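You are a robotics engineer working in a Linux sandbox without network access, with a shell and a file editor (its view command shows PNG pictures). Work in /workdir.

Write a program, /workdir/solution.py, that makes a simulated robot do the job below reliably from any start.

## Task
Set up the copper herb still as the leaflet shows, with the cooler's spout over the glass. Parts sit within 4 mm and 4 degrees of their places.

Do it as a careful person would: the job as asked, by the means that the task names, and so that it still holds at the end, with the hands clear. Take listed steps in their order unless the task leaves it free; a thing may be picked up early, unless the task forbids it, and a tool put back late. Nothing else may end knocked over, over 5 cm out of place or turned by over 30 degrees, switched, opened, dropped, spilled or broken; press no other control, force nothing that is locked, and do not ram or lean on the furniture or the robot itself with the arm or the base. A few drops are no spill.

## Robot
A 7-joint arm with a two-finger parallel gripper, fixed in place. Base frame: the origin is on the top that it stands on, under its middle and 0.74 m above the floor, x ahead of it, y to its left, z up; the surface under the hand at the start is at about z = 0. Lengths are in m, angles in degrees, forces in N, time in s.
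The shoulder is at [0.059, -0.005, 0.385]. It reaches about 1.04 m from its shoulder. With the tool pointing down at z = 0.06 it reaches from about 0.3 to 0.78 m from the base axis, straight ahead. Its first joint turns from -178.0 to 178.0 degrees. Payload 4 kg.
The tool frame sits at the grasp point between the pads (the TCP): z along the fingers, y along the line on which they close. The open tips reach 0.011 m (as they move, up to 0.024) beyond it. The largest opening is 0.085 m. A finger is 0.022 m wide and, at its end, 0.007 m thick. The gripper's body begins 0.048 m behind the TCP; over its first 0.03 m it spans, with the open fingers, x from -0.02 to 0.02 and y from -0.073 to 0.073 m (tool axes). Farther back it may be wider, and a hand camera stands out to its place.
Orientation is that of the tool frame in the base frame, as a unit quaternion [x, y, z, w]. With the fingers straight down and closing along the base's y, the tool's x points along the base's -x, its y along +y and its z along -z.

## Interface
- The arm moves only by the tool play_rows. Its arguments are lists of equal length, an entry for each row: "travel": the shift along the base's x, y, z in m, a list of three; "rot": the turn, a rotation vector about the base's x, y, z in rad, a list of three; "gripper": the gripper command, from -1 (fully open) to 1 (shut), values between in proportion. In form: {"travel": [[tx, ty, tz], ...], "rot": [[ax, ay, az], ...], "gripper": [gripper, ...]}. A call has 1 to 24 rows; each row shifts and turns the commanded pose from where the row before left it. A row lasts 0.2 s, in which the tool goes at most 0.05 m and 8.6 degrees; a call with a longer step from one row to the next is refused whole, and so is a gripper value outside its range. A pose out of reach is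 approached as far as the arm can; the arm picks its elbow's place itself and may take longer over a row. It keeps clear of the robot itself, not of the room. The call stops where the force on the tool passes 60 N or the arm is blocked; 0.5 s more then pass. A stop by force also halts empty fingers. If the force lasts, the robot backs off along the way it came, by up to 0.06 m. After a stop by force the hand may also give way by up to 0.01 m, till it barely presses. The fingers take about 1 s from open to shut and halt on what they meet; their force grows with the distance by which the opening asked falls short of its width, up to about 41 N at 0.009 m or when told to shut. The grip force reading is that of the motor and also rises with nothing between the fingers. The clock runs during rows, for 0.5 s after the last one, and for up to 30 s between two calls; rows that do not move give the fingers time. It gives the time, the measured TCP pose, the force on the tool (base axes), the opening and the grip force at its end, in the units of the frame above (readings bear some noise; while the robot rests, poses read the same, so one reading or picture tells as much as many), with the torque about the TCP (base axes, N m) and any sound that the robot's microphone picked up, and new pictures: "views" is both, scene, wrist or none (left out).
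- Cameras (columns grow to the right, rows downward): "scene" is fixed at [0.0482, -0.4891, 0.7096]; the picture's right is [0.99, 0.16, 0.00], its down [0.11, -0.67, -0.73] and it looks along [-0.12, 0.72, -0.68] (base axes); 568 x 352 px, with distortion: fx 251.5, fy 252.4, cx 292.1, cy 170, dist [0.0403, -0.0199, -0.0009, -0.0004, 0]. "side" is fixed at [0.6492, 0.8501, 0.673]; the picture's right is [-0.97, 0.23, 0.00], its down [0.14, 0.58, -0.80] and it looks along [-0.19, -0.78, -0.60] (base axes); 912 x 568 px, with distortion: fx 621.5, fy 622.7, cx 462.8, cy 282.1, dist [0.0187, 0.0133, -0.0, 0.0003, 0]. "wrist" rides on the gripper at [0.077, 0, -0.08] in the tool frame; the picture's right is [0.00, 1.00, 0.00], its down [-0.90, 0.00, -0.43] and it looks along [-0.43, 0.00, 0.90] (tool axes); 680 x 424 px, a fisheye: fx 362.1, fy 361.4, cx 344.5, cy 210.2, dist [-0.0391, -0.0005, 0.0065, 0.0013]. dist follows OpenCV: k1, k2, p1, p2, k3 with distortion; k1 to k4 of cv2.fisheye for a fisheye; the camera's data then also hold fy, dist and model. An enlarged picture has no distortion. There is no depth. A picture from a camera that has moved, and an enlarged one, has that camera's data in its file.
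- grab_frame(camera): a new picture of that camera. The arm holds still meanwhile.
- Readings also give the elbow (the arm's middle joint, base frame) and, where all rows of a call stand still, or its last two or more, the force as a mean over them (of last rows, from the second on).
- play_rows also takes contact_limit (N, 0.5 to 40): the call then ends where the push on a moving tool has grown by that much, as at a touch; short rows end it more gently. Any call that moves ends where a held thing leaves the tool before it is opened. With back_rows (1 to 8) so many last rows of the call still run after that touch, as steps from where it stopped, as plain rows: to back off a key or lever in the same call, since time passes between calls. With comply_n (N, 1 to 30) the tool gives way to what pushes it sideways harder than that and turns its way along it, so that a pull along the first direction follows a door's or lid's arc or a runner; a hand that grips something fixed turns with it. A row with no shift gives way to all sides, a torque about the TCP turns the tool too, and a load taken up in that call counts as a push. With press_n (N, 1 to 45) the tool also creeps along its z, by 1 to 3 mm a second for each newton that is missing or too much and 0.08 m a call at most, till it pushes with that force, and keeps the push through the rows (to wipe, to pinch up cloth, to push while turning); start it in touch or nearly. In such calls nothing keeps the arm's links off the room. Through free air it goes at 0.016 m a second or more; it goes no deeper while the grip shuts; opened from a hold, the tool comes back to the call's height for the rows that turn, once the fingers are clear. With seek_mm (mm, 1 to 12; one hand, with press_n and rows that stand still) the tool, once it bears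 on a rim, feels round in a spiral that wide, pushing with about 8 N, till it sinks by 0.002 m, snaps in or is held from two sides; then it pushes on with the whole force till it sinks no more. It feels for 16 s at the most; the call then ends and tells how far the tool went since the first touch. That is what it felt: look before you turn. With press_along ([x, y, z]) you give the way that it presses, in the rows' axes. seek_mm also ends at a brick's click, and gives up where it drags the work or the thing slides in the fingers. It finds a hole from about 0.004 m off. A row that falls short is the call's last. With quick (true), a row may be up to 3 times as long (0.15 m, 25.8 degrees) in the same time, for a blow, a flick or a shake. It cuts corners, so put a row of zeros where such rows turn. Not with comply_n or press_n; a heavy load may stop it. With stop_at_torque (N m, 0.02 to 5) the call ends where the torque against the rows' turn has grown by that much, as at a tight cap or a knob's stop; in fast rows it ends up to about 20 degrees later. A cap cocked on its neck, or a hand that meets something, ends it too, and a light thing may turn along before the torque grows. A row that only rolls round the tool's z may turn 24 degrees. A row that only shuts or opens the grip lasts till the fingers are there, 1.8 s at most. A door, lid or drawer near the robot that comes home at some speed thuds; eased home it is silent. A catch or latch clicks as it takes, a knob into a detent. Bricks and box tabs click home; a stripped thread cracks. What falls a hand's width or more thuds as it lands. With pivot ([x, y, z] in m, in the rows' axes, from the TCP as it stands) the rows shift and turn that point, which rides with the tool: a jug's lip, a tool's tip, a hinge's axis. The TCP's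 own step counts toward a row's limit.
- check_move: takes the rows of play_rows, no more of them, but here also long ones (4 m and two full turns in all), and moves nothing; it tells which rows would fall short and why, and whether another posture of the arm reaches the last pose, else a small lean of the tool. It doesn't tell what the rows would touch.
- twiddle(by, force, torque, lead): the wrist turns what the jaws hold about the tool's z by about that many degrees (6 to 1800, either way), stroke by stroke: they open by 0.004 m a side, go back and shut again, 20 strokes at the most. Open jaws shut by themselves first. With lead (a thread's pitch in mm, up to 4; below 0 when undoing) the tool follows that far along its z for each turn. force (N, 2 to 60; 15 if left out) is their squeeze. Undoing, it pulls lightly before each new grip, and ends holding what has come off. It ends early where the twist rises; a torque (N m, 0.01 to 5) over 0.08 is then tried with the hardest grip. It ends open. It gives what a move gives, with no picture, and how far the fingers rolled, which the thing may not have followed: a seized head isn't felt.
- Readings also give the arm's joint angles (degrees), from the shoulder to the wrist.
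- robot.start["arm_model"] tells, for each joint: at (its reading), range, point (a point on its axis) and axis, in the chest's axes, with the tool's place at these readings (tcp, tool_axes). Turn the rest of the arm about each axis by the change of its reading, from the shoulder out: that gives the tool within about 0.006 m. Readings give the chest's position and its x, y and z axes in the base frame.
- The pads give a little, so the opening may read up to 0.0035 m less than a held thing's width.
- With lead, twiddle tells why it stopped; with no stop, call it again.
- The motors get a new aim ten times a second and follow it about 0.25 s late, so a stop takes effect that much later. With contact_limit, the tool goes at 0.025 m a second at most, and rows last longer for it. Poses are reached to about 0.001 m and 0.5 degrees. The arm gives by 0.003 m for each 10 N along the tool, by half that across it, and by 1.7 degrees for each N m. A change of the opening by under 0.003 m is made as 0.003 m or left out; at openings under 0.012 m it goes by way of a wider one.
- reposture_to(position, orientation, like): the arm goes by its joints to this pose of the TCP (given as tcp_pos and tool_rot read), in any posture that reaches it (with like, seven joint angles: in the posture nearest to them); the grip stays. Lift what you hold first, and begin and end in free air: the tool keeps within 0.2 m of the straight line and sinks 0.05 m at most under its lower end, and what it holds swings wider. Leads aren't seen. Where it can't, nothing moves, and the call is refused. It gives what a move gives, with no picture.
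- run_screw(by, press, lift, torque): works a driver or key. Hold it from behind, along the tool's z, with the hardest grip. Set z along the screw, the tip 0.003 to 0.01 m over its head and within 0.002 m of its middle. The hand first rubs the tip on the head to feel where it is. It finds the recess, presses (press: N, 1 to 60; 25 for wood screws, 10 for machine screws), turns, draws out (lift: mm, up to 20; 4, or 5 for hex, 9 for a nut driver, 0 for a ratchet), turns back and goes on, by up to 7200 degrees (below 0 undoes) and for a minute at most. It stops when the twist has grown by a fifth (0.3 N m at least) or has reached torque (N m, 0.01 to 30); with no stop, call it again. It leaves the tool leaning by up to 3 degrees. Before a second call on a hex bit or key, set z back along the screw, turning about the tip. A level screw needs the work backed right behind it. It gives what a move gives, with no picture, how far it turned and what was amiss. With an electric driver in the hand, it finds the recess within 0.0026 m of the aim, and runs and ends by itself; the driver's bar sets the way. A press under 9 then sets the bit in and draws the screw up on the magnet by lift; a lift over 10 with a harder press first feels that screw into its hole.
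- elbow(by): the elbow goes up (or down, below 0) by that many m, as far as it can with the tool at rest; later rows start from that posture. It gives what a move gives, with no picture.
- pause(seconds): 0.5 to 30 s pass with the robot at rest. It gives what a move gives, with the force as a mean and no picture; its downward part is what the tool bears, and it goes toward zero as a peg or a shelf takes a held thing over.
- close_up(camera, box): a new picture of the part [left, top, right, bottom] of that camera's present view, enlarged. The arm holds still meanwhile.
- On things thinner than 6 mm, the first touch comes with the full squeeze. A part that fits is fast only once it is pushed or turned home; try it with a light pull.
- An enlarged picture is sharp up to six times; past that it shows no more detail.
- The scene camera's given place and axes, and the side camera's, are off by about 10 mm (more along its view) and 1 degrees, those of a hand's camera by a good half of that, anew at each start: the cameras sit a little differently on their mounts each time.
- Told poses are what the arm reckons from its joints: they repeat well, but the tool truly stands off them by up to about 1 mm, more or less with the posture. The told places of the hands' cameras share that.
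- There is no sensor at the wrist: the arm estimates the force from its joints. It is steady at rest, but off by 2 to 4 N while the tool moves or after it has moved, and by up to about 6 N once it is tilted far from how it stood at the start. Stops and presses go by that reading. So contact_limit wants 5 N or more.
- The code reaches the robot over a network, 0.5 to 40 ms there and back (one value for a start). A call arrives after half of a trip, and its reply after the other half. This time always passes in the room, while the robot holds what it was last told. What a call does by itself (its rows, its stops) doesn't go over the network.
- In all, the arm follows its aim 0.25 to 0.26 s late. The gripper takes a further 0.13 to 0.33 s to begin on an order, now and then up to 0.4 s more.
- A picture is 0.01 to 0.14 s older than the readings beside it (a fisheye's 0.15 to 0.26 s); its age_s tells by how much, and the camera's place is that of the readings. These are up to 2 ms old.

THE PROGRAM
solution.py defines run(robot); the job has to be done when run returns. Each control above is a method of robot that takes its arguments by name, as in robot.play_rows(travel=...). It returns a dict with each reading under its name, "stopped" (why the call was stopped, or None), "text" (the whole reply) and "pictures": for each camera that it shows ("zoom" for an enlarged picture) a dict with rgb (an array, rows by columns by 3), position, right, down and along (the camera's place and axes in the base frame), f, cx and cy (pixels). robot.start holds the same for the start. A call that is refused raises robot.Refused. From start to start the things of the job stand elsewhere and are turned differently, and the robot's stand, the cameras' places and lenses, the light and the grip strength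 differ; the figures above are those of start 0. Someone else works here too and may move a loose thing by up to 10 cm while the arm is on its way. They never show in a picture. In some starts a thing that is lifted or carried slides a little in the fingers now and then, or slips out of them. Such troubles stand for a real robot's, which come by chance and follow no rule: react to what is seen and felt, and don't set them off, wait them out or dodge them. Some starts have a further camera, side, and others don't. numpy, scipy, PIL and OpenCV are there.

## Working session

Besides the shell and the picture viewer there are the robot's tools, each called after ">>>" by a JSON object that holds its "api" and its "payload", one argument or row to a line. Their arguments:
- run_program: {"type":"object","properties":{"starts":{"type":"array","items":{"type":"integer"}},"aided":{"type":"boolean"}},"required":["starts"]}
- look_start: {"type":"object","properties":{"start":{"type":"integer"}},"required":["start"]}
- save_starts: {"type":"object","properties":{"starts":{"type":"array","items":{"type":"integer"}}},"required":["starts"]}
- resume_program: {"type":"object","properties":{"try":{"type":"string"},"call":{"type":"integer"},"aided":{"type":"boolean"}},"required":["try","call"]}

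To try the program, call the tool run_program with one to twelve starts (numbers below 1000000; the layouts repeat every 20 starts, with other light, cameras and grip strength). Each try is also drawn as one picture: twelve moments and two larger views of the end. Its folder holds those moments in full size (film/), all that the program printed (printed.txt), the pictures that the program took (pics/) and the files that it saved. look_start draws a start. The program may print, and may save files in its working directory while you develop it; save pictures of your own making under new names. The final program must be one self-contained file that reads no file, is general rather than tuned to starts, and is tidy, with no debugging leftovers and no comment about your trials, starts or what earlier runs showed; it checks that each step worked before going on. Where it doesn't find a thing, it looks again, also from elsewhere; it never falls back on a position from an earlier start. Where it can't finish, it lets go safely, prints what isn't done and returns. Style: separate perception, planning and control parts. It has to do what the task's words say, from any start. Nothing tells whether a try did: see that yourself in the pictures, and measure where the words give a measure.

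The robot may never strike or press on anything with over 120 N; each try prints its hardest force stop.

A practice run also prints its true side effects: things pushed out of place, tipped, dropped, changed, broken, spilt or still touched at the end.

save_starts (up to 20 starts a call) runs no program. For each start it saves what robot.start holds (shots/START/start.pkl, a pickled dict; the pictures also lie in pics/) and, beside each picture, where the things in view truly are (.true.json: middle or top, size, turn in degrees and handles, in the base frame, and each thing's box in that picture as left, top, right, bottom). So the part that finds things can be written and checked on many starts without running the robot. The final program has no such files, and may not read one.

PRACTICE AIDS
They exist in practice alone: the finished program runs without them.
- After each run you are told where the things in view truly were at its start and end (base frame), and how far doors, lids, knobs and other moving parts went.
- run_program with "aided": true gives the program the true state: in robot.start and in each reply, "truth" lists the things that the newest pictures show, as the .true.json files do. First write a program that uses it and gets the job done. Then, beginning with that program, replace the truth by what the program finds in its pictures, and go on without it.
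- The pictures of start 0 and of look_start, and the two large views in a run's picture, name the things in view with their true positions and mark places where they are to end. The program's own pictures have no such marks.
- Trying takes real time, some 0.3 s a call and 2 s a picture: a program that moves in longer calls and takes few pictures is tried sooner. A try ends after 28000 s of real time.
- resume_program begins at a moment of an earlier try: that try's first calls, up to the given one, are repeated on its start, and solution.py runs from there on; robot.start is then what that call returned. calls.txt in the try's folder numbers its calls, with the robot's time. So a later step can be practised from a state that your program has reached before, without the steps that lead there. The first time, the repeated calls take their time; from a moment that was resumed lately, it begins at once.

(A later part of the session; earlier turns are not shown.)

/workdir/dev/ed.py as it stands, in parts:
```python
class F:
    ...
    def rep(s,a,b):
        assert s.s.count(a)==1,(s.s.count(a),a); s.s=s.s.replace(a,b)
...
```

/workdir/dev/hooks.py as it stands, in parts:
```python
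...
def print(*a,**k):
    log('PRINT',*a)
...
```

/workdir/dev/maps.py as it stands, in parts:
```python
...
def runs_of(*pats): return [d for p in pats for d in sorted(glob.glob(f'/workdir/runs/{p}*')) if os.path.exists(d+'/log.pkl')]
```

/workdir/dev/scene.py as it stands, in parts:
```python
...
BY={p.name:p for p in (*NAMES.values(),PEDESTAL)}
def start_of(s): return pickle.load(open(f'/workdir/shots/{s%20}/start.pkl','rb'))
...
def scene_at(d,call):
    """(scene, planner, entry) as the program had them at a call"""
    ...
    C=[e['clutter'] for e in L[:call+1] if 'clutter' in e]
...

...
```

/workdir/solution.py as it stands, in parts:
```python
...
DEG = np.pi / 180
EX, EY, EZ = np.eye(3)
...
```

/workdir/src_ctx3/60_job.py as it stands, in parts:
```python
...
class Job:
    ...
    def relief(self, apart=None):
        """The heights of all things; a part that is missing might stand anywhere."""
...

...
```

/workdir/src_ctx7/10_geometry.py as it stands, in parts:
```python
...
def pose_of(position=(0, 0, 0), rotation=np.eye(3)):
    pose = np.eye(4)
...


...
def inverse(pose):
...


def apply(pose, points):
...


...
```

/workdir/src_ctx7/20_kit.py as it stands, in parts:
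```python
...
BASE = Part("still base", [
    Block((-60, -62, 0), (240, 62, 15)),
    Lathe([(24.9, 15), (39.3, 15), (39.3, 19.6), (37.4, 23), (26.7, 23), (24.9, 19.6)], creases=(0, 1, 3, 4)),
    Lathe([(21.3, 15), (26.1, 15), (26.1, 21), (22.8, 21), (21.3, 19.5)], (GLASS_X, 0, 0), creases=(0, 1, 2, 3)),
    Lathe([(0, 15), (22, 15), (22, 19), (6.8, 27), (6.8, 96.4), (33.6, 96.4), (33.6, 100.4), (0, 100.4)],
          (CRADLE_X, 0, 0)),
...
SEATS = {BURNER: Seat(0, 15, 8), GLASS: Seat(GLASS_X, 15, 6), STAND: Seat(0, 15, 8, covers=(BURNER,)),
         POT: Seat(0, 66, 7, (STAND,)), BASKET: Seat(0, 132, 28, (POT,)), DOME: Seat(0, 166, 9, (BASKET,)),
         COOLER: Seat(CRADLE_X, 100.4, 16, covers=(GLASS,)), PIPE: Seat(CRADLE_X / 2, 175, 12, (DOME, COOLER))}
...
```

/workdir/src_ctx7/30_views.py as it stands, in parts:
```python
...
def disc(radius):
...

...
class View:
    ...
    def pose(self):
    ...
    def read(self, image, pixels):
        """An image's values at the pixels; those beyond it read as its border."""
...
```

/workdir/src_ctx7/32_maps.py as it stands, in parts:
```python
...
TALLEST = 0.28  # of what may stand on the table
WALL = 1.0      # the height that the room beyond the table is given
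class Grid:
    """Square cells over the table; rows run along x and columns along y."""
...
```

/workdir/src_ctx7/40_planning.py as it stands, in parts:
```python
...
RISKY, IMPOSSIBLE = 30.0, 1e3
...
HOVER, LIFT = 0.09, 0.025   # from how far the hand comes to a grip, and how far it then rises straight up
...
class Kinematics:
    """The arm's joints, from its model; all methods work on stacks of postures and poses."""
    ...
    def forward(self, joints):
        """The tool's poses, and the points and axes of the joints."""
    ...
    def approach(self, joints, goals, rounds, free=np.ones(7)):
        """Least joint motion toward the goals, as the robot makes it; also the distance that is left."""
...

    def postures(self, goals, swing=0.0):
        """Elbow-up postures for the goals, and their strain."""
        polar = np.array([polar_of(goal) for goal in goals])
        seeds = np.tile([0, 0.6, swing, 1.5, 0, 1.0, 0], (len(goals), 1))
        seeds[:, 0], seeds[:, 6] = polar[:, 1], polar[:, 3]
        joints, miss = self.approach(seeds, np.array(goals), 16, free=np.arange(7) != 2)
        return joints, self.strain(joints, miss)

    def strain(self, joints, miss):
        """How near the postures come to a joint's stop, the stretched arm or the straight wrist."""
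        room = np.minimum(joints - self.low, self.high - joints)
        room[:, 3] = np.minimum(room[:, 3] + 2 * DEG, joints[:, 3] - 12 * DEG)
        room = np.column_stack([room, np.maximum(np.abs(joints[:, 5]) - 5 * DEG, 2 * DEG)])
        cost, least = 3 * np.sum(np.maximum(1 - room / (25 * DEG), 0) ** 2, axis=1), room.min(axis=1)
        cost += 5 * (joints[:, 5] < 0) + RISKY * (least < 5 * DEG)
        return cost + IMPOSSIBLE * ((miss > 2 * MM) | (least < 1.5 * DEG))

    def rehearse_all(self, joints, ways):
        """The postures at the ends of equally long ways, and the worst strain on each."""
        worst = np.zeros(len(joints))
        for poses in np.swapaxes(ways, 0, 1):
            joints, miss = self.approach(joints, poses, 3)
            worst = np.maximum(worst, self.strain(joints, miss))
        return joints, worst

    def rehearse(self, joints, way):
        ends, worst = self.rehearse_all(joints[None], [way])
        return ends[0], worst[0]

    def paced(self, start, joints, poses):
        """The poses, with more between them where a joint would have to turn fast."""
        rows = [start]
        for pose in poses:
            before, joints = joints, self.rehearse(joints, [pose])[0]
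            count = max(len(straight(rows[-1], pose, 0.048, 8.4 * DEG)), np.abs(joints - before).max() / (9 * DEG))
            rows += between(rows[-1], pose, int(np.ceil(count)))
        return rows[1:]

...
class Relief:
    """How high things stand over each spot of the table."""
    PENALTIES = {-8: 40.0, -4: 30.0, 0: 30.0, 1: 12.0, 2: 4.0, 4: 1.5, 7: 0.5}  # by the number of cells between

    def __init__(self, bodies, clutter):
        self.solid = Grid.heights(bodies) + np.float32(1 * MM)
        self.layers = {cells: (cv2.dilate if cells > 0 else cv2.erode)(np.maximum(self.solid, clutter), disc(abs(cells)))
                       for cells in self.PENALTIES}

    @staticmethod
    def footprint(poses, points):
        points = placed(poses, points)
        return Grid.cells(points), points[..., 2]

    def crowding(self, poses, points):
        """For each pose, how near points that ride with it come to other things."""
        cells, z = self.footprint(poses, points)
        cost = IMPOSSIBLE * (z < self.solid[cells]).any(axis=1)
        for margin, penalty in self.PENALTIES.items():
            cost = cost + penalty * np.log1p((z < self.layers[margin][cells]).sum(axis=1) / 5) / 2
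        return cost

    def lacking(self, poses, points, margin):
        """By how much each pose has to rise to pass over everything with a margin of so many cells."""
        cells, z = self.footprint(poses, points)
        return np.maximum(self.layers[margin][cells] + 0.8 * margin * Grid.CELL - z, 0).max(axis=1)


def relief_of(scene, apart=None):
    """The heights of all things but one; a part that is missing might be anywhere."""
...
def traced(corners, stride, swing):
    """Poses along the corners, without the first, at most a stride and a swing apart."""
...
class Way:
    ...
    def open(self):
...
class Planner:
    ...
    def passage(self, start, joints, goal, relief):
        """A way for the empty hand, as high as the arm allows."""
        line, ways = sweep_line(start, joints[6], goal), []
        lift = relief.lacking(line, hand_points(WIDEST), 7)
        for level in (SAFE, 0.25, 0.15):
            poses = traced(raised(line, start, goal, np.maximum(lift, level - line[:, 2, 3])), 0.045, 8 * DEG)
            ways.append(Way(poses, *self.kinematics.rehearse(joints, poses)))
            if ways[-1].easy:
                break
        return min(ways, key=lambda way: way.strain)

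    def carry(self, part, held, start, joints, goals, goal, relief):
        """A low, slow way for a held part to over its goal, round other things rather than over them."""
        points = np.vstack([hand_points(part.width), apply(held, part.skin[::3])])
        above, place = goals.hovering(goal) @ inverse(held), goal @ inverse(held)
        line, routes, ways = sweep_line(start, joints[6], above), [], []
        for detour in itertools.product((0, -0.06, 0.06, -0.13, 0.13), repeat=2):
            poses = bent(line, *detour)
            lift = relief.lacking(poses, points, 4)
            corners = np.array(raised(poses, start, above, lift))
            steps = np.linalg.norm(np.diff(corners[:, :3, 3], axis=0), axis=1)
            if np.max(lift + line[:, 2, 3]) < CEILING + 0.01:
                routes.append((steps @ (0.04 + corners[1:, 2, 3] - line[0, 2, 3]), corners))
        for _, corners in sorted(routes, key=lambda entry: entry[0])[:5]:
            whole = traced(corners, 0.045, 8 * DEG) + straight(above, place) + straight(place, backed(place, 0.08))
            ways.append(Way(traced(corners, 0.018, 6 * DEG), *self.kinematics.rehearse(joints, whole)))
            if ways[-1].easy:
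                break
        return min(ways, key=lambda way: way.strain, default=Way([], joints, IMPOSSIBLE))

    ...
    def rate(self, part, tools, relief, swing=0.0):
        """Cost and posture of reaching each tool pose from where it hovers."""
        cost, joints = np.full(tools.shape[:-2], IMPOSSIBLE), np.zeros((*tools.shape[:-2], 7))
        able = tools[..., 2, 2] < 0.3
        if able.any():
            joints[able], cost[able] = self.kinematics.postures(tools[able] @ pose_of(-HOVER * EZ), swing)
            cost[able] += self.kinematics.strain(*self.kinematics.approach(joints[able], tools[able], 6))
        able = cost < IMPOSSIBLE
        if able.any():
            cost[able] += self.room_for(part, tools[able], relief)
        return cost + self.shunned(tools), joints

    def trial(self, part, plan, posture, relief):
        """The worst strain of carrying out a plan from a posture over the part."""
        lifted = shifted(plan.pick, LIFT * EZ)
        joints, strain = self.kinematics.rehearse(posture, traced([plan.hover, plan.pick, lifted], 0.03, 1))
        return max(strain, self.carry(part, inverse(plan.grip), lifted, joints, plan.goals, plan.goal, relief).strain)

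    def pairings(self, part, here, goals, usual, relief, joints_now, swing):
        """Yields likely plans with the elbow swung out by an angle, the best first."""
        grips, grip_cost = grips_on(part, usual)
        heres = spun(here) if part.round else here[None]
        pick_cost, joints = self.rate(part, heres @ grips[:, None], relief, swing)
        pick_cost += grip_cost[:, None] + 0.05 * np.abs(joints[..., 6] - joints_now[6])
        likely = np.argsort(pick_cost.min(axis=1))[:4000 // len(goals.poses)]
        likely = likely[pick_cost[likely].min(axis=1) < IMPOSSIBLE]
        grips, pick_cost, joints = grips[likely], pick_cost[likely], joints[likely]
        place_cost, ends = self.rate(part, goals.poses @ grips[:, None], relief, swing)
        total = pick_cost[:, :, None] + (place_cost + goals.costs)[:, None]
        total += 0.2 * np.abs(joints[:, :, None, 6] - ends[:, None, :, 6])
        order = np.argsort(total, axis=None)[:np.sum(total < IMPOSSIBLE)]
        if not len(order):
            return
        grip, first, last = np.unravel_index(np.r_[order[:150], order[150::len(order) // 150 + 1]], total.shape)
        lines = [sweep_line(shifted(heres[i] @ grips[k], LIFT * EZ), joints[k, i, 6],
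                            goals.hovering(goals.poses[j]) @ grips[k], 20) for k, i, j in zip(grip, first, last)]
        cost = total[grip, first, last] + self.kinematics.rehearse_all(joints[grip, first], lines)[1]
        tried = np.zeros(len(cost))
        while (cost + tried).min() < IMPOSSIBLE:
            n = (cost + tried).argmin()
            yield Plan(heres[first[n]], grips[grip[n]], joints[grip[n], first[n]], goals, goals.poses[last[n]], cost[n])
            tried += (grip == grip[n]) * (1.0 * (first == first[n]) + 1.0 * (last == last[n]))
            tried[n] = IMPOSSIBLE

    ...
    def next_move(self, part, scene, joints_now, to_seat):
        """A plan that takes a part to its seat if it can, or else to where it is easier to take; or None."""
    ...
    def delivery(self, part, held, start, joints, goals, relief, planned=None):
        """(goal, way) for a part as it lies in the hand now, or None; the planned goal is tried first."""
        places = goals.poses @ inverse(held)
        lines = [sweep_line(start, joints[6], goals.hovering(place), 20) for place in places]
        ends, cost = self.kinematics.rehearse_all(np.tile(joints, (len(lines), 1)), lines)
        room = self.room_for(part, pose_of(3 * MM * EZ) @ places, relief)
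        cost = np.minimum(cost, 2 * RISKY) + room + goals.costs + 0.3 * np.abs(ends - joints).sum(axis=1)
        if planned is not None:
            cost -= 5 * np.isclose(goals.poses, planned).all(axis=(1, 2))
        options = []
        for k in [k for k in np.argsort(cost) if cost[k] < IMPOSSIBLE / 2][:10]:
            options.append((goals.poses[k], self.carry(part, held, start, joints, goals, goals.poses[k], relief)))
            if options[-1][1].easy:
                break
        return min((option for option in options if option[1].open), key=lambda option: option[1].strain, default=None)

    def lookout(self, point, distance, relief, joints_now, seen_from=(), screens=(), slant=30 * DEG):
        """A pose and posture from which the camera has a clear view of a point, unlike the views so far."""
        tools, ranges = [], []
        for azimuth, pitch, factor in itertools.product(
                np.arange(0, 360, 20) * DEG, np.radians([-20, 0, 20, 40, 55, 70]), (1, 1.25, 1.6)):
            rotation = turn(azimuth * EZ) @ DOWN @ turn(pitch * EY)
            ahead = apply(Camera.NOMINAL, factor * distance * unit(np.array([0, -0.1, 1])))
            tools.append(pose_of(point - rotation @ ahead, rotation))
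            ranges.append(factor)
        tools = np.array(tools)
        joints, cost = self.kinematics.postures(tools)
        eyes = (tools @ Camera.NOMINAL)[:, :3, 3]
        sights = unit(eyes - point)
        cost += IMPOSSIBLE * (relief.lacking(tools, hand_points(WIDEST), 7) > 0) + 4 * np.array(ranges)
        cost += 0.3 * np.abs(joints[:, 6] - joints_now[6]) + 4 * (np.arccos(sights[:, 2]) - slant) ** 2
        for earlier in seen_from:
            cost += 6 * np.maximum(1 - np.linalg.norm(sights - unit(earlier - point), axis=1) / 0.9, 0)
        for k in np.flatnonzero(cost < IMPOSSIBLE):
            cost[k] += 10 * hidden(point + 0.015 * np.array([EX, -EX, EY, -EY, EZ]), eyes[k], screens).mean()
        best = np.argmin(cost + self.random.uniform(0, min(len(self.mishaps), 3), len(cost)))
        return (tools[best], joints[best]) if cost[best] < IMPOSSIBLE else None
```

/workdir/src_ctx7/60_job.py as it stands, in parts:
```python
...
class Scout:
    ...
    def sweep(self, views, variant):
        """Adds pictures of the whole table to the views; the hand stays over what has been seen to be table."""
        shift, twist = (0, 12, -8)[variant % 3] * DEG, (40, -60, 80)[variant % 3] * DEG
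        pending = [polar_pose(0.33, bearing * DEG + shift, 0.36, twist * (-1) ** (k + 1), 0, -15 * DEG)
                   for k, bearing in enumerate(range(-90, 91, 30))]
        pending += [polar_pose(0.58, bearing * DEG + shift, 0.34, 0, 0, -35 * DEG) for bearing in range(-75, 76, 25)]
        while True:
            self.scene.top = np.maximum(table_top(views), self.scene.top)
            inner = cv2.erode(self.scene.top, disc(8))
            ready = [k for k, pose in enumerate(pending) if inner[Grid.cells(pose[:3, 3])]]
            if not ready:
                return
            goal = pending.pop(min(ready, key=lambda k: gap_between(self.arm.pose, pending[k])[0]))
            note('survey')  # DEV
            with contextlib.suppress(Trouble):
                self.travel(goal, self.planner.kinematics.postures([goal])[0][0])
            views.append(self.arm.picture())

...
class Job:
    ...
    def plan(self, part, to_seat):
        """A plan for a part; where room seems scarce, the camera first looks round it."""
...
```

```bash
cd /workdir && cat src/20_kit.py && cat dev/hooks.py && cat dev/summ.py && cat dev/inject.py
```

```text
# ======================================================================================
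# The kit and the hand (shapes in mm; a part's frame lies under its axis, z up)
# ======================================================================================

COPPER, BRASS, GREEN, IRON = range(4)


@dataclass(eq=False)
class Part:
    name: str
    solids: list
    marks: tuple = ()        # (material, points that show it from most sides), the main material first
    width: float = 0.0       # of the stretches that the pads hold
    holds: tuple = ()        # points between the pads; the first is the usual one
    floor: float = 0.0       # in the usual grips the pads stay above this height
    round: bool = True       # its turn about z doesn't matter
    tilts: tuple = ()        # at which it comes to rest on a table when it has fallen over (degrees)

    def __post_init__(self):
        self.width, self.floor, self.holds = self.width * MM, self.floor * MM, np.array(self.holds) * MM
        self.skin = np.vstack([solid.surface(4 * MM) for solid in self.solids])
        self.centre = (self.skin.min(axis=0) + self.skin.max(axis=0)) / 2
        self.radius = np.linalg.norm(self.skin - self.centre, axis=1).max()


def rings(*circles, x=0):
    return np.vstack([ring_points(r * MM, z * MM, 10 * MM)[0] for r, z in circles]) + x * MM * EX


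def along(path):
    path = np.array(path) * MM
    return np.vstack([line_points(a, b, 5 * MM) for a, b in zip(path, path[1:])])


CRADLE_X, GLASS_X = 135, 202
PIPE_SLOPE = 19.5  # of its long stretch (degrees)
PIPE_PATH = [(-67.5, 0, 83), (-67.5, 0, 110.8), (-65.4, 0, 116), (-61.6, 0, 120.1), (-57.3, 0, 122.1), (-51.3, 0, 123),
             (53.9, 0, 84.5), (60.4, 0, 80.5), (65.1, 0, 74.5), (67.5, 0, 67.1), (67.5, 0, 34)]
SPOUT_PATH = [(30, 0, 18.8), (63.7, 0, 14.5), (67, 0, 11.7), (67.2, 0, 4.7)]
SPIGOT = [(0, 0), (3, 0), (4.3, 1.8), (4.3, 12), (8.8, 12), (8.8, 16), (0, 16)]

BASE = Part("still base", [
    Block((-60, -62, 0), (240, 62, 15)),
    Lathe([(24.9, 15), (39.3, 15), (39.3, 19.6), (37.4, 23), (26.7, 23), (24.9, 19.6)], creases=(0, 1, 3, 4)),
    Lathe([(21.3, 15), (26.1, 15), (26.1, 21), (22.8, 21), (21.3, 19.5)], (GLASS_X, 0, 0), creases=(0, 1, 2, 3)),
    Lathe([(0, 15), (22, 15), (22, 19), (6.8, 27), (6.8, 96.4), (33.6, 96.4), (33.6, 100.4), (0, 100.4)],
          (CRADLE_X, 0, 0)),
    *(Block((30.5, -10, 100.4), (33.5, 10, 116), yaw, (CRADLE_X, 0, 0), edges=False)
      for yaw in (-115, -45, 45, 115, 180))],
    [(IRON, along([(-53, -55, 15), (233, -55, 15), (233, 55, 15), (-53, 55, 15), (-53, -55, 15)])[::3]),
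     (BRASS, rings((32, 23)))], round=False)
BURNER = Part("spirit burner", [
    Lathe([(0, 0), (22, 0), (24, 2), (24, 22), (22.1, 24), (9, 25), (9, 31), (8.2, 32), (4, 32.6), (4, 39.7), (0, 40)],
          creases=(1, 2, 3, 4, 5))],
    [(BRASS, rings((20, 8), (20, 20), (13, 22)))], width=48, holds=[(0, 0, 16), (0, 0, 11)], floor=11, tilts=(90, 140))
GLASS = Part("glass", [
    Lathe([(0, 0), (19.5, 0), (24, 68), (21.5, 68), (17.8, 8), (0, 8)], creases=(1, 2, 3, 4), clear=True)],
    [(GREEN, rings((10, 20), (14, 38), (16, 54), (8, 64), (18, 66)))], width=48, holds=[(0, 0, 63), (0, 0, 45)], floor=30, tilts=(86, 180))
STAND = Part("pot stand", [
    Lathe([(40.2, 0), (44.5, 0), (44.5, 12), (40.2, 12)], creases=(0, 1, 2, 3)),
    Lathe([(40, 46), (44.6, 46), (44.6, 58), (41, 58), (40, 57)], creases=(0, 1, 2, 3))],
    [(IRON, rings((42.5, 6), (42.5, 52)))], width=6, holds=[(0, 41.7, 52)], floor=30, tilts=(90,))
POT = Part("pot", [
    Lathe([(0, 0), (38.5, 0), (47.3, 7.3), (55.3, 26.2), (52.6, 47.2), (49.8, 53.1), (28.1, 72), (28.1, 94), (25.5, 94),
           (25.5, 60), (0, 60)], creases=(6, 7, 8))],
    [(COPPER, rings((42, 12), (51, 28), (47, 47), (24, 70), (24, 90)))], width=56, holds=[(0, 0, 84), (0, 0, 89)], floor=73, tilts=(118, 180))
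BASKET = Part("herb basket", [
    Lathe([(0, 0), (21.9, 0), (23.8, 1.9), (23.9, 27.8), (28, 27.8), (28, 43), (24.6, 43), (23.6, 41.8), (23.6, 28),
           (0, 28)], creases=(1, 2, 4, 5, 6, 7))],
    [(BRASS, rings((21, 10), (26, 32), (26, 41))), (GREEN, rings((6, 34), (14, 34)))], width=56, holds=[(0, 0, 36)], floor=30, tilts=(81, 180))
DOME = Part("dome", [
    Lathe([(0, 12), (19.5, 12), (19.5, 0), (21.1, 0), (23, 2), (23, 9), (29.1, 9), (39.7, 23.8), (40.8, 33.6), (36.2, 45.6),
           (32, 51.3), (10.5, 66), (10.5, 88), (7.2, 88), (5.2, 86), (5.2, 74), (0, 74)], creases=(2, 4, 6, 11, 12, 13, 14))],
    [(COPPER, rings((24, 12), (37, 29), (31, 45), (16, 54))), (BRASS, rings((8, 84)))],
    width=21, holds=[(0, 0, 78), (0, 0, 82)], floor=68, tilts=(120,))
CAN = Part("cooler without its spout", [
    Lathe([(0, 0), (29, 0), (29, 75), (27, 75), (27, 3), (0, 3)], creases=(1, 2, 3)),
    Lathe([(0, 86), (10.5, 86), (10.5, 105), (7.2, 105), (5.2, 103), (5.2, 91), (0, 91)], creases=(1, 2, 3, 4))],
    [(COPPER, rings((25, 6), (25, 38), (25, 70))), (BRASS, rings((8, 101)))], tilts=(90,))
COOLER = Part("cooler", [*CAN.solids, Tube(SPOUT_PATH, 2.8)], CAN.marks,
              width=58, holds=[(0, 0, 66), (0, 0, 42)], floor=40, round=False, tilts=(90,))
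PIPE = Part("pipe", [
    Tube(PIPE_PATH, 5.8), Lathe(SPIGOT, (-67.5, 0, 67), creases=(4, 5)), Lathe(SPIGOT, (67.5, 0, 18), creases=(4, 5))],
    [(COPPER, along(PIPE_PATH))], width=12, round=False, tilts=(-94, 94),
    holds=[(0, 0, 104.2), (-28, 0, 114.5), (28, 0, 94), (-67.5, 0, 99), (67.5, 0, 52)])
REST = Part("pipe rest", [
    Block((-90, -28, 0), (90, 28, 10)),
    Lathe([(0, 10), (13.5, 10), (13.5, 79), (0, 79)], (-67.5, 0, 0)),
    Lathe([(0, 10), (13.5, 10), (13.5, 30), (0, 30)], (67.5, 0, 0))], round=False)
PEDESTAL = Part("robot's pedestal", [
    Block((-90, -130, 0), (120, 216, 100)),
    Lathe([(0, 100), (50, 100), (50, 440), (0, 440)], (60, 0, 0)),
    Lathe([(0, 100), (35, 100), (35, 900), (0, 900)], (-60, 170, 0))], [(IRON, None)])


@dataclass
class Seat:
    """A part's place along and above the base, and how deep it sits (mm)."""
    x: float
    z: float
    depth: float
    bearers: tuple = ()  # the parts that it rests on
    covers: tuple = ()   # other parts that can't be put in or taken out under it


# In the order of the leaflet's steps.
SEATS = {BURNER: Seat(0, 15, 8), GLASS: Seat(GLASS_X, 15, 6), STAND: Seat(0, 15, 8, covers=(BURNER,)),
         POT: Seat(0, 66, 7, (STAND,)), BASKET: Seat(0, 132, 28, (POT,)), DOME: Seat(0, 166, 9, (BASKET,)),
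         COOLER: Seat(CRADLE_X, 100.4, 16, covers=(GLASS,)), PIPE: Seat(CRADLE_X / 2, 175, 12, (DOME, COOLER))}

SHOULDER = np.array([0.06, 0.0, 0.0])
WIDEST = 85 * MM
DOWN = np.diag([1.0, -1.0, -1.0])


def tip_reach(opening):
    """How far the finger tips stand out beyond the TCP."""
    return np.sqrt((57.15 * MM) ** 2 - (opening / 2 - 5 * MM) ** 2) - 32.3 * MM


def finger_solids(opening):
    half, tip = opening / 2 / MM, tip_reach(opening) / MM
    return [Block((-x, side * (half + near), tip - back), (x, side * (half + far), tip - front))
            for side in (-1, 1)
            for x, near, far, back, front in ((11.5, 0, 7, 38, 0), (10, 7, 14.5, 45, 6), (19, 3, 20, 62, 43),
                                              (12, 20, 31, 62, 45))]


def linkage_solids(opening):
    """The links from the fingers to the palm, as steps, and the palm's face."""
    half, base = opening / 2 / MM, tip_reach(opening) / MM - 50
    return [Block((-20, -42, -60), (20, 42, -49))] + [
        Block((-20, side * inner, z - 10), (20, side * max(62, half + 31), z))
        for side in (-1, 1) for z in (base - 8, base - 18) for inner in [np.interp(z - 10, (-77, base), (8, half + 3))]]


@functools.lru_cache(maxsize=None)
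def hand_solids(opening):
    """Fingers, linkage, palm, wrist and the cameras' housings, in the tool frame."""
    span = max(62, opening / 2 / MM + 31)
    return finger_solids(opening) + linkage_solids(opening) + [
        Block((-20, -span, -95), (20, span, -49)),
        Lathe([(0, -350), (46, -350), (46, -240), (40, -100), (0, -100)]),
        Block((60, -18, -125), (98, 18, -82)),
        Block((30, -47, -166), (79, 47, -134)),
        Block((-56, -18, -121), (-30, 18, -82))]

import pickle, traceback, zlib
np.set_printoptions(precision=1,suppress=True,linewidth=200)
class Tap:
    """logs every call"""
    def __init__(s, robot): s.r=robot; s.start=robot.start; s.Refused=robot.Refused; s.log=[]; s.tag='start'; s.truth={}; s.last=robot.start; s.note('start',{},robot.start); s.lines=[]
    def note(s,name,kw,r):
        if 'tcp_pos' in r: s.last=r
        for t in r.get('truth') or []: s.truth[t['name']]=t
        e={k:v for k,v in r.items() if k not in('pictures','arm_model')}; e.update(call=len(s.log),name=name,tag=s.tag,tcp=s.last['tcp_pos'],rot=s.last['tool_rot'],w=s.last['grip_width'],
            pics={c:{k:v for k,v in p.items() if k!='rgb'} for c,p in (r.get('pictures') or {}).items()},cal=JOB.arm.camera.pose if JOB else None,poses={p.name:v for p,v in JOB.scene.poses.items()} if JOB else None,held=getattr(getattr(JOB,'handler',None),'held',None)); s.log.append(e)
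        if JOB and JOB.scene.clutter_heights is not getattr(s,'ch',None): s.ch=JOB.scene.clutter_heights; e['clutter']=zlib.compress(pickle.dumps((s.ch,JOB.scene.top)))
    def __getattr__(s,name):
        def f(**kw):
            r=getattr(s.r,name)(**kw); s.note(name,kw,r); return r
        return f
NAMES={'still base':BASE,'spirit burner':BURNER,'liqueur glass':GLASS,'iron pot stand':STAND,'copper still pot':POT,'herb basket':BASKET,'copper onion dome':DOME,'copper cooler':COOLER,'swan neck pipe':PIPE,'pipe rest':REST}
def true_pose(t):
    part=NAMES[t['name']]; p=upright(*t['centre'][:2],t['foot_top_z'][0]-part.skin[:,2].min(),t['yaw']*DEG)
    return p@upright({BASE:-.09,COOLER:-.0205}.get(part,0),0)
TAP=JOB=None
def note(t): TAP.tag=t
def tag(): return TAP.tag.split()[0]
def log(*a): TAP.lines.append('#%d t%.0f '%(len(TAP.log)-1,TAP.last['time'])+' '.join(str(x) for x in a))
def report(what,part,seen,change=None):
    t=[t for n,t in TAP.truth.items() if NAMES.get(n) is part]; s=''
    if t: T=true_pose(t[0]); s='err %s yaw %.1f tilt %s'%((apply(seen.pose,part.centre)-(apply(T,part.centre) if t[0]['tilt']<2 else t[0]['centre']))/MM,0 if part.round else wrap(yaw_of(seen.pose)-yaw_of(T))/DEG,t[0]['tilt'])
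    if change is not None: s+=' change %s %s'%((apply(change,part.centre)-part.centre)/MM,rotvec_of(change[:3,:3])/DEG)
    log(what,part.name,'e%.2f c%.2f n%d lean %.1f'%(seen.edges,seen.colour,seen.points,lean_of(seen.pose)/DEG),s)
_print=print
def print(*a,**k):
    log('PRINT',*a)
    if not str(a[0]).startswith('  ') and 'is set up' not in str(a[0]): _print('#%d'%(len(TAP.log)-1),*a,**k)
_init=Job.__init__
def _new(self,robot):
    global JOB
    _init(self,robot); JOB=self
Job.__init__=_new
_run=run
DEBUG=True
def run(robot):
    global TAP,JOB
    if 'wrist' not in (robot.start.get('pictures') or {}) or 'tcp_pos' not in robot.start:
        _print('resumed', list(robot.start)); robot.start.update(robot.pause(seconds=0.5)); robot.start['pictures']=robot.grab_frame(camera='wrist')['pictures']
    JOB=None; TAP=Tap(robot)
    try: _run(TAP)
    except Exception: _print(traceback.format_exc()[-1200:])
    finally: pickle.dump(TAP.log,open('log.pkl','wb')); open('log.txt','w').write('\n'.join(TAP.lines)+'\n')
"""notable lines of runs"""
import sys,re,glob
for pat in sys.argv[1:]:
  for f in sorted(glob.glob(f'/workdir/runs/{pat}*/log.txt')):
    out=[]
    for l in open(f):
        l=l.rstrip(); w=l.split()
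        if len(w)<3: continue
        k=w[2]; m=re.search(r'e(-?[\d.]+) c([\d.]+) n(\d+) lean ([\d.]+)',l); er=re.search(r'err \[([^\]]*)\] yaw (\S+) tilt (\S+)',l); ch=re.search(r'change \[([^\]]*)\] \[([^\]]*)\]',l)
        bad=False
        if m:
            e,c,n,lean=map(float,m.groups())
            if k=='cand': bad=e<.22
            elif k=='review': bad=n>150 and (e<.2 or c<.25)
            else: bad=e<.22 or c<.2 or n<70
            if er and k not in('cand',): bad|=max(abs(float(x)) for x in er.group(1).split())>2.5 or abs(float(er.group(2)))>2
            if ch and n>150*(k=='review'): bad|=max(abs(float(x)) for x in (ch.group(1)+' '+ch.group(2)).split())>2
        elif k=='touch': bad=max(abs(float(x)) for x in re.search(r'\[([^\]]*)\]',l).group(1).split())>2 or 'False' in l
        elif k=='plan': bad=float(re.search(r'cost (\S+)',l).group(1))>12 or 'depth 0' in l
        elif k=='PRINT': bad='PRINT    ' not in l and 'set up' not in l
        else: bad=k!='hand'
        if bad: out.append('   '+l[:165])
    print(f.split('/')[-2]); print('\n'.join(out)) if out else None

_bear=Handler.bear
def bear(self,way,**o):
    rng=np.random.default_rng(int(abs(hash(str(TAP.start['tcp_pos'])+self.part.name)))%2**31) if 0 else np.random.default_rng()
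    todo=TAP.__dict__.setdefault('todo',set(DROP))
    if self.part.name in todo and tag()=='shut' and self.lifted and len(way)>3:
        todo.discard(self.part.name); k=max(1,int(len(way)*rng.uniform(.15,.8)))
        _bear(self,way[:k]); log('INJECT',self.part.name,self.scene.poses[self.part][:3,3]/MM)
        self.arm.jaws(self.part.width+12*MM); self.arm.jaws(0); way=[]
    return _bear(self,way,**o)
Handler.bear=bear
```

```bash
cd /workdir && cat dev/scene.py dev/t_rescue.py dev/load.py dev/maps.py | head -150; ls dev
```

```text
exec(open('/workdir/dev/load.py').read())
BY={p.name:p for p in (*NAMES.values(),PEDESTAL)}
def start_of(s): return pickle.load(open(f'/workdir/shots/{s%20}/start.pkl','rb'))
def scene_of(d):
    """scene after the survey of a run, from truth + its pictures (cached)"""
    s=int(d.split('start')[1]); sc=Scene()
    if not os.path.exists(d+'/scene.pkl'):
        E,m=read_run(d); k=max(i for i,e in enumerate(E) if e['tag']=='base'); m.pose=E[k+1]['cal'] if k+1<len(E) and E[k+1].get('cal') is not None else np.load(d+'/cal.npy')
        V=[view_of(e) for e in E[:k] if e['cam']=='wrist']; T=truth_of(E[k]); top=table_top(V); C=Clutter(); C.add(V,list(T.items())+[(PEDESTAL,np.eye(4))])
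        pickle.dump(({p.name:v for p,v in T.items()},top,C.heights(top)),open(d+'/scene.pkl','wb'))
    P,sc.top,sc.clutter_heights=pickle.load(open(d+'/scene.pkl','rb')); sc.poses.update({BY[n]:v for n,v in P.items()})
    return sc,Planner(Kinematics(start_of(s)))

import zlib
def scene_at(d,call):
    """(scene, planner, entry) as the program had them at a call"""
    L=pickle.load(open(d+'/log.pkl','rb')); sc=Scene(); sc.poses={BY[n]:p for n,p in L[call]['poses'].items()}
    C=[e['clutter'] for e in L[:call+1] if 'clutter' in e]
    if C: sc.clutter_heights,sc.top=pickle.loads(zlib.decompress(C[-1]))
    e=dict(L[call]); e['q']=np.radians([x for x in L[:call+1] if 'joint angles' in x][-1]['joint angles']); e['tool']=pose_of(e['tcp'],Rotation.from_quat(e['rot']).as_matrix())
    return sc,Planner(Kinematics(start_of(int(d.split('start')[1])))),e

def view_at(d,call):
    E,m=read_run(d); e=[x for x in E if x['call']==call][0]
    if e['cal'] is not None: m.pose=e['cal']
    return view_of(e),e
def overlay(view,items,scale=1):
    im=np.ascontiguousarray(view.rgb[...,::-1]); im=cv2.resize(im,None,fx=scale,fy=scale)
    for part,pose,col in items:
        o=Outline(view,part,pose,1*MM)
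        for p in o.pixels: cv2.circle(im,tuple(int(x) for x in (p+.5)*scale),1,col,-1)
    return im
exec(open('/workdir/dev/scene.py').read())
rng=np.random.default_rng(int(sys.argv[1])); RUNS='013_start0 013_start7 013_start12 013_start13 014_start2 014_start3 014_start4 014_start5 014_start6 014_start19'.split()
for name in sys.argv[3:]:
  part=BY[name.split(':')[0]]; tilt=float(name.split(':')[1]); out=[]; t0=time.time()
  for n in range(int(sys.argv[2])):
    sc,P=scene_of('runs/'+RUNS[n%10]); q=P.kinematics.home; src=sc.poses[part][:3,3]
    for p in SEATS:
        if p is part: break
        sc.poses[p]=sc.seat(p)
    rel=Relief(sc.bodies(part),sc.clutter_heights)
    while True:
        u=rng.uniform(); spot=(u*src+(1-u)*sc.seat(part)[:3,3]+rng.normal(0,.06,3))*(1,1,0)
        pose=shifted(laid(part,tilt*DEG*(rng.choice([-1,1]) if part is PIPE else 1),rng.uniform(0,6.28)),spot)
        if part is COOLER:
            pose=pose@upright(0,0,0,rng.choice([-20,200])*DEG); pose=shifted(pose,(.029-pose[2,3])*EZ)
        if (rel.layers[0][Grid.cells(apply(pose,part.skin))]<.003).all() and sc.top[Grid.cells(spot)]: break
    t1=time.time(); sc.poses[part]=pose; s='r%.2f:'%np.linalg.norm(spot-SHOULDER)
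    for k in range(4):
        p=P.next_move(part,sc,q,True)
        if not p: s+='NONE'; break
        sc.poses[part]=p.goal; done=sc.in_place(part)
        s+='%s%.0f(%.0f>%.0f)'%('S' if done else 'R' if p.goals.depth else 'U' if lean_of(p.goal)<.1 else 'L',p.cost,180-lean_of(p.here@p.grip)/DEG,180-lean_of(p.goal@p.grip)/DEG)
        if done: break
    out.append(s+'/%.0fs'%(time.time()-t1))
  print(name,'%.0fs'%(time.time()-t0),' '.join(out),flush=True)
import glob, pickle, sys, json, time, os
for f in sorted(glob.glob('/workdir/src/[1-5]*.py')): exec(compile(open(f).read(),f,'exec'))
sys.path.insert(0,'/workdir/dev'); from mont import montage
np.set_printoptions(precision=2,suppress=True,linewidth=200)
NAMES={'still base':BASE,'spirit burner':BURNER,'liqueur glass':GLASS,'iron pot stand':STAND,'copper still pot':POT,'herb basket':BASKET,'copper onion dome':DOME,'copper cooler':COOLER,'swan neck pipe':PIPE,'pipe rest':REST}
def true_pose(t):
    part=NAMES[t['name']]; p=upright(*t['centre'][:2],t['foot_top_z'][0]-part.skin[:,2].min(),t['yaw']*DEG)
    return p@upright({BASE:-.09,COOLER:-.0205}.get(part,0),0)
def layout(s):
    th={}
    for c in ('scene','side','wrist'):
        for t in json.load(open(f'/workdir/shots/{s%20}/pics/000_{c}.true.json'))['things']:
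            if t['name'] in NAMES: th[NAMES[t['name']]]=true_pose(t)
    return th
def read_run(d, mount=None):
    """entries with .view for wrist/zoom pictures, and truth so far"""
    L=pickle.load(open(f'{d}/log.pkl','rb')); mount=mount or Camera(cv2.imread(f'{d}/pics/000_wrist.png')[...,::-1]); T={}; out=[]
    files={c:sorted(glob.glob(f'{d}/pics/*_{c}.png'),key=lambda f:int(os.path.basename(f).split('_')[0])) for c in('wrist','zoom')}; n={c:0 for c in files}
    for e in L:
        for t in e.get('truth') or []: T[t['name']]=t
        for c,p in e['pics'].items():
            if c in files:
                f=files[c][n[c]]; n[c]+=1; out.append(dict(e,cam=c,file=f,pic=p,T=dict(T),mount=mount))
    return out,mount
def view_of(e):
    if 'view' not in e: e['view']=View(dict(e['pic'],rgb=cv2.imread(e['file'])[...,::-1].copy()),e['mount'],e['tcp'],e['w'])
    return e['view']
def truth_of(e): return {NAMES[n]:true_pose(t) for n,t in e['T'].items() if n in NAMES}
"""helpers: the views that went into the clutter map of a run, and the true other things"""
exec(open('/workdir/dev/scene.py').read())
def survey_of(d):
    L=pickle.load(open(d+'/log.pkl','rb')); E,m=read_run(d)
    k=min(e['call'] for e in L if e['tag'].split()[0] in('hover','tight')); k0=max(e['call'] for e in L[:k] if e['tag'].split()[0] in('base','near','survey'))+1
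    m.pose=L[k0]['cal']; V=[view_of(e) for e in E if e['cam']=='wrist' and e['call']<k0]
    bodies=[(BY[n],p) for n,p in L[k0]['poses'].items()]; later=[]
    for e in E:
        if e['cam']=='wrist' and e['tag'].startswith('tight'): later.append((e,[(BY[n],p) for n,p in e['poses'].items()]))
    T={}
    for x in L:
        for t in x.get('truth') or []:
            if t['name'] not in NAMES and t['name']!='lid': T.setdefault(t['name'],t)
    return V,bodies,later,T
def box(t,grow=0): return np.int32(Grid.cells(apply(upright(*t['centre'],t['yaw']*DEG),np.array([(1,1,0),(1,-1,0),(-1,-1,0),(-1,1,0)])*(np.array(t['size'])/2+grow)))[::-1]).T.copy()
def draw(h,bodies,T,top=.3):
    im=cv2.applyColorMap((h/top*255).clip(0,255).astype(np.uint8),cv2.COLORMAP_JET); im[h<=0]=255; im[Grid.heights(bodies)>0]//=2
    for t in T.values(): cv2.polylines(im,[box(t)],True,(255,0,255))
    return im[::-1,::-1][20:290,70:390].copy()
def runs_of(*pats): return [d for p in pats for d in sorted(glob.glob(f'/workdir/runs/{p}*')) if os.path.exists(d+'/log.pkl')]
aided1.py
bundle.py
cal0.py
calls.py
drops.py
ed.py
hooks.py
inject.py
joints.py
load.py
maps.py
meas.py
meas2.py
meas3.py
meas4.py
meas5.py
meas6.py
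mont.py
old_sift.py
probe_lib.py
probe_pace.py
scene.py
shapes0.py
summ.py
survey1.py
t_block.py
t_cal.py
t_cls.py
t_clut.py
t_clut2.py
t_col.py
t_d1.py
t_det.py
t_fall.py
t_fit.py
t_g.py
t_gold.py
t_hand.py
t_hand2.py
t_jug.py
t_jug2.py
t_map.py
t_map2.py
t_mask.py
t_mount.py
t_moved.py
t_p1.py
t_p2.py
t_pics.py
t_plan.py
t_rescue.py
t_show.py
t_show2.py
t_sim.py
t_slide.py
t_tw.py
t_v.py
t_vis.py
tap.py
```

```bash
cd /workdir && PYTHONPATH=dev python - <<'EOF'
from ed import F
with F('src/40_planning.py') as f:
    f.rep('''    def postures(self, goals, swing=0.0):''','''    def postures(self, goals, relief, swing=0.0):''')
    f.rep('''        return joints, self.strain(joints, miss)

    def strain(self, joints, miss):
        """How near the postures come to a joint's stop, the stretched arm or the straight wrist."""
''','''        return joints, self.strain(joints, miss, relief)

    def strain(self, joints, miss, relief):
        """How near the postures come to a joint's stop, the stretched arm, the straight wrist or other things."""
''')
    f.rep('''        cost += 5 * (joints[:, 5] < 0) + RISKY * (least < 5 * DEG)
''','''        elbows, wrists = self.forward(joints)[1][:, [3, 5]].swapaxes(0, 1)
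        cost += 5 * (joints[:, 5] < 0) + RISKY * (least < 5 * DEG) + relief.brushing(np.linspace(elbows, wrists, 9))
''')
    f.rep('''    def rehearse_all(self, joints, ways):''','''    def rehearse_all(self, joints, ways, relief):''')
    f.rep('''            worst = np.maximum(worst, self.strain(joints, miss))''','''            worst = np.maximum(worst, self.strain(joints, miss, relief))''')
    f.rep('''    def rehearse(self, joints, way):
        ends, worst = self.rehearse_all(joints[None], [way])''','''    def rehearse(self, joints, way, relief):
        ends, worst = self.rehearse_all(joints[None], [way], relief)''')
    f.rep('''            before, joints = joints, self.rehearse(joints, [pose])[0]''','''            before, joints = joints, self.approach(joints[None], pose[None], 3)[0][0]''')
    f.rep('''    PENALTIES = {-8: 40.0, -4: 30.0, 0: 30.0, 1: 12.0, 2: 4.0, 4: 1.5, 7: 0.5}  # by the number of cells between
''','''    PENALTIES = {-8: 40.0, -4: 30.0, 0: 30.0, 1: 12.0, 2: 4.0, 4: 1.5, 7: 0.5}  # by the number of cells between
    LINK_PENALTIES = {5: RISKY, 10: RISKY, 15: 4.0}                             # by the cells from a link's axis
''')
    f.rep('''        self.layers = {cells: (cv2.dilate if cells > 0 else cv2.erode)(np.maximum(self.solid, clutter), disc(abs(cells)))
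                       for cells in self.PENALTIES}
''','''        heights = np.maximum(self.solid, clutter)
        self.layers = {cells: (cv2.dilate if cells > 0 else cv2.erode)(heights, disc(abs(cells)))
                       for cells in (*self.PENALTIES, *self.LINK_PENALTIES)}
''')
    f.rep('''    def lacking(self, poses, points, margin):''','''    def brushing(self, axis):
        """For each posture, how near a link comes to other things; the first index runs along the link."""
        cells, z = Grid.cells(axis), axis[..., 2]
        cost = 3.0 * (self.layers[10][cells] >= WALL).any(axis=0)
        for margin, penalty in self.LINK_PENALTIES.items():
            cost += penalty * (z - margin * Grid.CELL < np.minimum(self.layers[margin][cells], TALLEST)).any(axis=0)
        return cost

    def lacking(self, poses, points, margin):''')
    f.rep('''*self.kinematics.rehearse(joints, poses)))''','''*self.kinematics.rehearse(joints, poses, relief)))''')
    f.rep('''*self.kinematics.rehearse(joints, whole)))''','''*self.kinematics.rehearse(joints, whole, relief)))''')
    f.rep('''self.kinematics.postures(tools[able] @ pose_of(-HOVER * EZ), swing)''','''self.kinematics.postures(tools[able] @ pose_of(-HOVER * EZ), relief, swing)''')
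    f.rep('''self.kinematics.strain(*self.kinematics.approach(joints[able], tools[able], 6))''','''self.kinematics.strain(*self.kinematics.approach(joints[able], tools[able], 6), relief)''')
    f.rep('''traced([plan.hover, plan.pick, lifted], 0.03, 1))''','''traced([plan.hover, plan.pick, lifted], 0.03, 1), relief)''')
    f.rep('''self.kinematics.rehearse_all(joints[grip, first], lines)[1]''','''self.kinematics.rehearse_all(joints[grip, first], lines, relief)[1]''')
    f.rep('''np.tile(joints, (len(lines), 1)), lines)''','''np.tile(joints, (len(lines), 1)), lines, relief)''')
    f.rep('''        joints, cost = self.kinematics.postures(tools)''','''        joints, cost = self.kinematics.postures(tools, relief)''')
with F('src/60_job.py') as f:
    f.rep('''self.planner.kinematics.postures([goal])[0][0])''','''self.planner.kinematics.postures([goal], relief_of(self.scene))[0][0])''')
EOF
cat > dev/t_replan.py <<'EOF'
"""replan every planned move of logged runs with the present planner: python dev/t_replan.py pats"""
exec(open('/workdir/dev/maps.py').read())
import re
for d in runs_of(*sys.argv[1:]):
    out=[]; t0=time.time()
    for l in open(d+'/log.txt'):
        m=re.match(r'#(\d+) t\d+ plan (.*) cost (\S+) depth (\d+)',l)
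        if not m: continue
        sc,P,e=scene_at(d,int(m.group(1))+1); part=BY[m.group(2)]
        if part not in sc.poses or BASE not in sc.poses: continue
        if not all(b in sc.poses for b in SEATS[part].bearers): continue
        p=P.next_move(part,sc,e['q'],True)
        out.append('%s %.0f>%s'%(part.name[:4],float(m.group(3)),'%.0f'%p.cost if p else 'NONE'))
    print(d[-11:],'%.0fs'%(time.time()-t0),' '.join(out),flush=True)
EOF
(timeout 550 python dev/t_replan.py 025_start69 025_start71 > /tmp/a.txt 2>&1 &) ; timeout 550 python dev/t_replan.py 020 2>&1 | cut -c1-300; sleep 5; cut -c1-400 /tmp/a.txt
```

```text
/020_start1 5s spir 2>2 glas 2>2 pot  2>2 pot 1>1 herb 1>1 dome 2>1 cool 1>1 pipe 2>6
020_start13 6s spir 3>3 glas 1>1 pot  4>7 pot 1>1 herb 13>9 dome 2>2 cool 1>1 pipe 2>1
/020_start2 5s spir 2>6 glas 1>1 pot  1>1 pot 0>0 herb 7>8 dome 2>2 cool 1>1 pipe 7>8
/020_start3 33s spir 2>2 glas 1>1 glas 14>25 glas 1>1 pot  1>1 pot  1>1 pot 1>1 herb 5>5 dome 1>1 cool 1>1 pipe 2>2
/020_start4 5s spir 1>1 spir 1>1 glas 1>1 pot  3>7 pot 1>1 herb 1>1 dome 1>1 cool 2>2 pipe 1>1
/020_start7 5s spir 8>8 glas 2>2 pot  2>2 pot 2>2 herb 2>2 dome 0>1 cool 1>1 pipe 0>2
```

```bash
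cd /workdir && sleep 100; cut -c1-600 /tmp/a.txt; python - <<'EOF'
exec(open('/workdir/dev/scene.py').read())
K=Kinematics(start_of(0)); T,P,A=K.forward(K.home[None]); print(apply(inverse(T[0]),P[0])[3:])
EOF
python dev/summ.py 025_start70 | head -40; python dev/summ.py 025_start71 | head -40
```

```text
[[ 0.23 -0.2  -0.39]
 [ 0.08 -0.07 -0.34]
 [-0.   -0.   -0.31]
 [-0.   -0.   -0.14]]
025_start70
   #14 t28 REFUSED it found no way there; nothing moved
   #41 t78 found cooler e0.24 c0.95 n771 lean 0.0 err [3.  3.3 0. ] yaw -0.9 tilt 0
   #41 t78 found pipe e0.25 c0.86 n863 lean 0.0 err [2.7 1.2 0. ] yaw 0.1 tilt 0
   #41 t78 found pot stand e0.27 c0.87 n1425 lean 0.0 err [1.2 2.6 0. ] yaw 0.0 tilt 0
   #41 t78 cand herb basket e0.21 c0.76 n613 lean 0.0 err [0.5 1.  0. ] yaw 0.0 tilt 0
   #50 t108 tight spirit burner 16.2
   #74 t175 INJECT spirit burner [195.5 389.2  74.6]
   #80 t190 PRINT Setback: the spirit burner slipped out of the fingers.
   #190 t397 INJECT pot [396.7 347.9  78.8]
   #196 t412 PRINT Setback: the pot slipped out of the fingers.
   #281 t577 INJECT dome [748.5 315.5  25.4]
   #287 t590 PRINT Setback: the dome slipped out of the fingers.
   #335 t683 under still base e0.53 c0.57 n283 lean 0.0 err [2.8 0.  0. ] yaw 0.2 tilt 0 change [ 1.2 -1.   0. ] [ 0.   0.  -0.2]
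   #341 t694 plan cooler cost 14.5 depth 16 lean 0>0 tool 34>34
   #360 t727 touch cooler [-0.  -1.  11.4] [-1.3 -2.9 -1.8] True
   #387 t769 shut pipe e0.48 c0.94 n170 lean 0.0 err [0.1 3.1 0.1] yaw -0.1 tilt 2
   #396 t783 touch pipe [ 0.5  0.  11.4] [-1.4 -0.4  0.3] True
   #419 t817 review still base e0.34 c0.78 n1436 lean 0.4 err [ 1.9  1.9 -3.8] yaw 0.4 tilt 0 change [ 0.7  0.9 -3.8] [-0.4 -0.  -0. ]
   #419 t817 PRINT The still base seems to be out of place.
025_start71
   #68 t142 PRINT Setback: the spirit burner slipped out of the fingers.
   #133 t275 PRINT Setback: the glass slipped out of the fingers.
   #169 t379 hover glass e0.44 c0.13 n258 lean 0.0 err [ 0.5 -0.2 -0.3] yaw 0.0 tilt 0
   #172 t385 open glass e0.03 c0.00 n326 lean 0.0 err [-11.   42.8  -0.4] yaw 0.0 tilt 0
   #176 t395 PRINT Setback: the glass is not where it should be.
   #193 t439 hover glass e0.43 c0.08 n258 lean 0.0 err [ 0.6 -0.2  0. ] yaw 0.0 tilt 0
   #197 t450 PRINT Setback: the glass is not where it should be.
   #228 t511 under still base e0.45 c1.00 n59 lean 0.0 err [ 1.5 -0.2  0. ] yaw 0.2 tilt 0 change [-1.7  0.1  0. ] [ 0.   0.  -0.1]
   #269 t579 INJECT pot [555.8 103.7  90.3]
   #275 t593 PRINT Setback: the pot slipped out of the fingers.
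   #310 t685 plan pot cost 4.4 depth 0 lean 47>0 tool 18>34
   #326 t712 above pot e0.22 c0.97 n257 lean 12.5 err [-1.6  0.8  7.8] yaw 0.0 tilt 25 change [12.2 -0.   8.6] [  0.4 -12.6   0.6]
   #331 t726 PRINT Setback: the pot slipped out of the fingers.
   #402 t867 above herb basket e0.49 c0.77 n283 lean 0.4 err [-0.   1.2  0.9] yaw 0.0 tilt 0 change [ 0.3 -0.  -4.2] [-0.2  0.6  0.2]
   #426 t903 INJECT dome [ 445.  -104.4   25.6]
   #432 t918 PRINT Setback: the dome slipped out of the fingers.
   #494 t1043 above cooler e0.52 c1.00 n271 lean 0.8 err [ 0.3 -0.6  0.3] yaw -0.2 tilt 1 change [-0.2 -1.3 -0.5] [-0.5  0.6 -3.6]
   #519 t1093 above pipe e0.58 c1.00 n150 lean 1.0 err [-0.5  1.   2.6] yaw -0.3 tilt 1 change [ 3.9 -0.7 -1. ] [-0.7  0.4  0.9]
```

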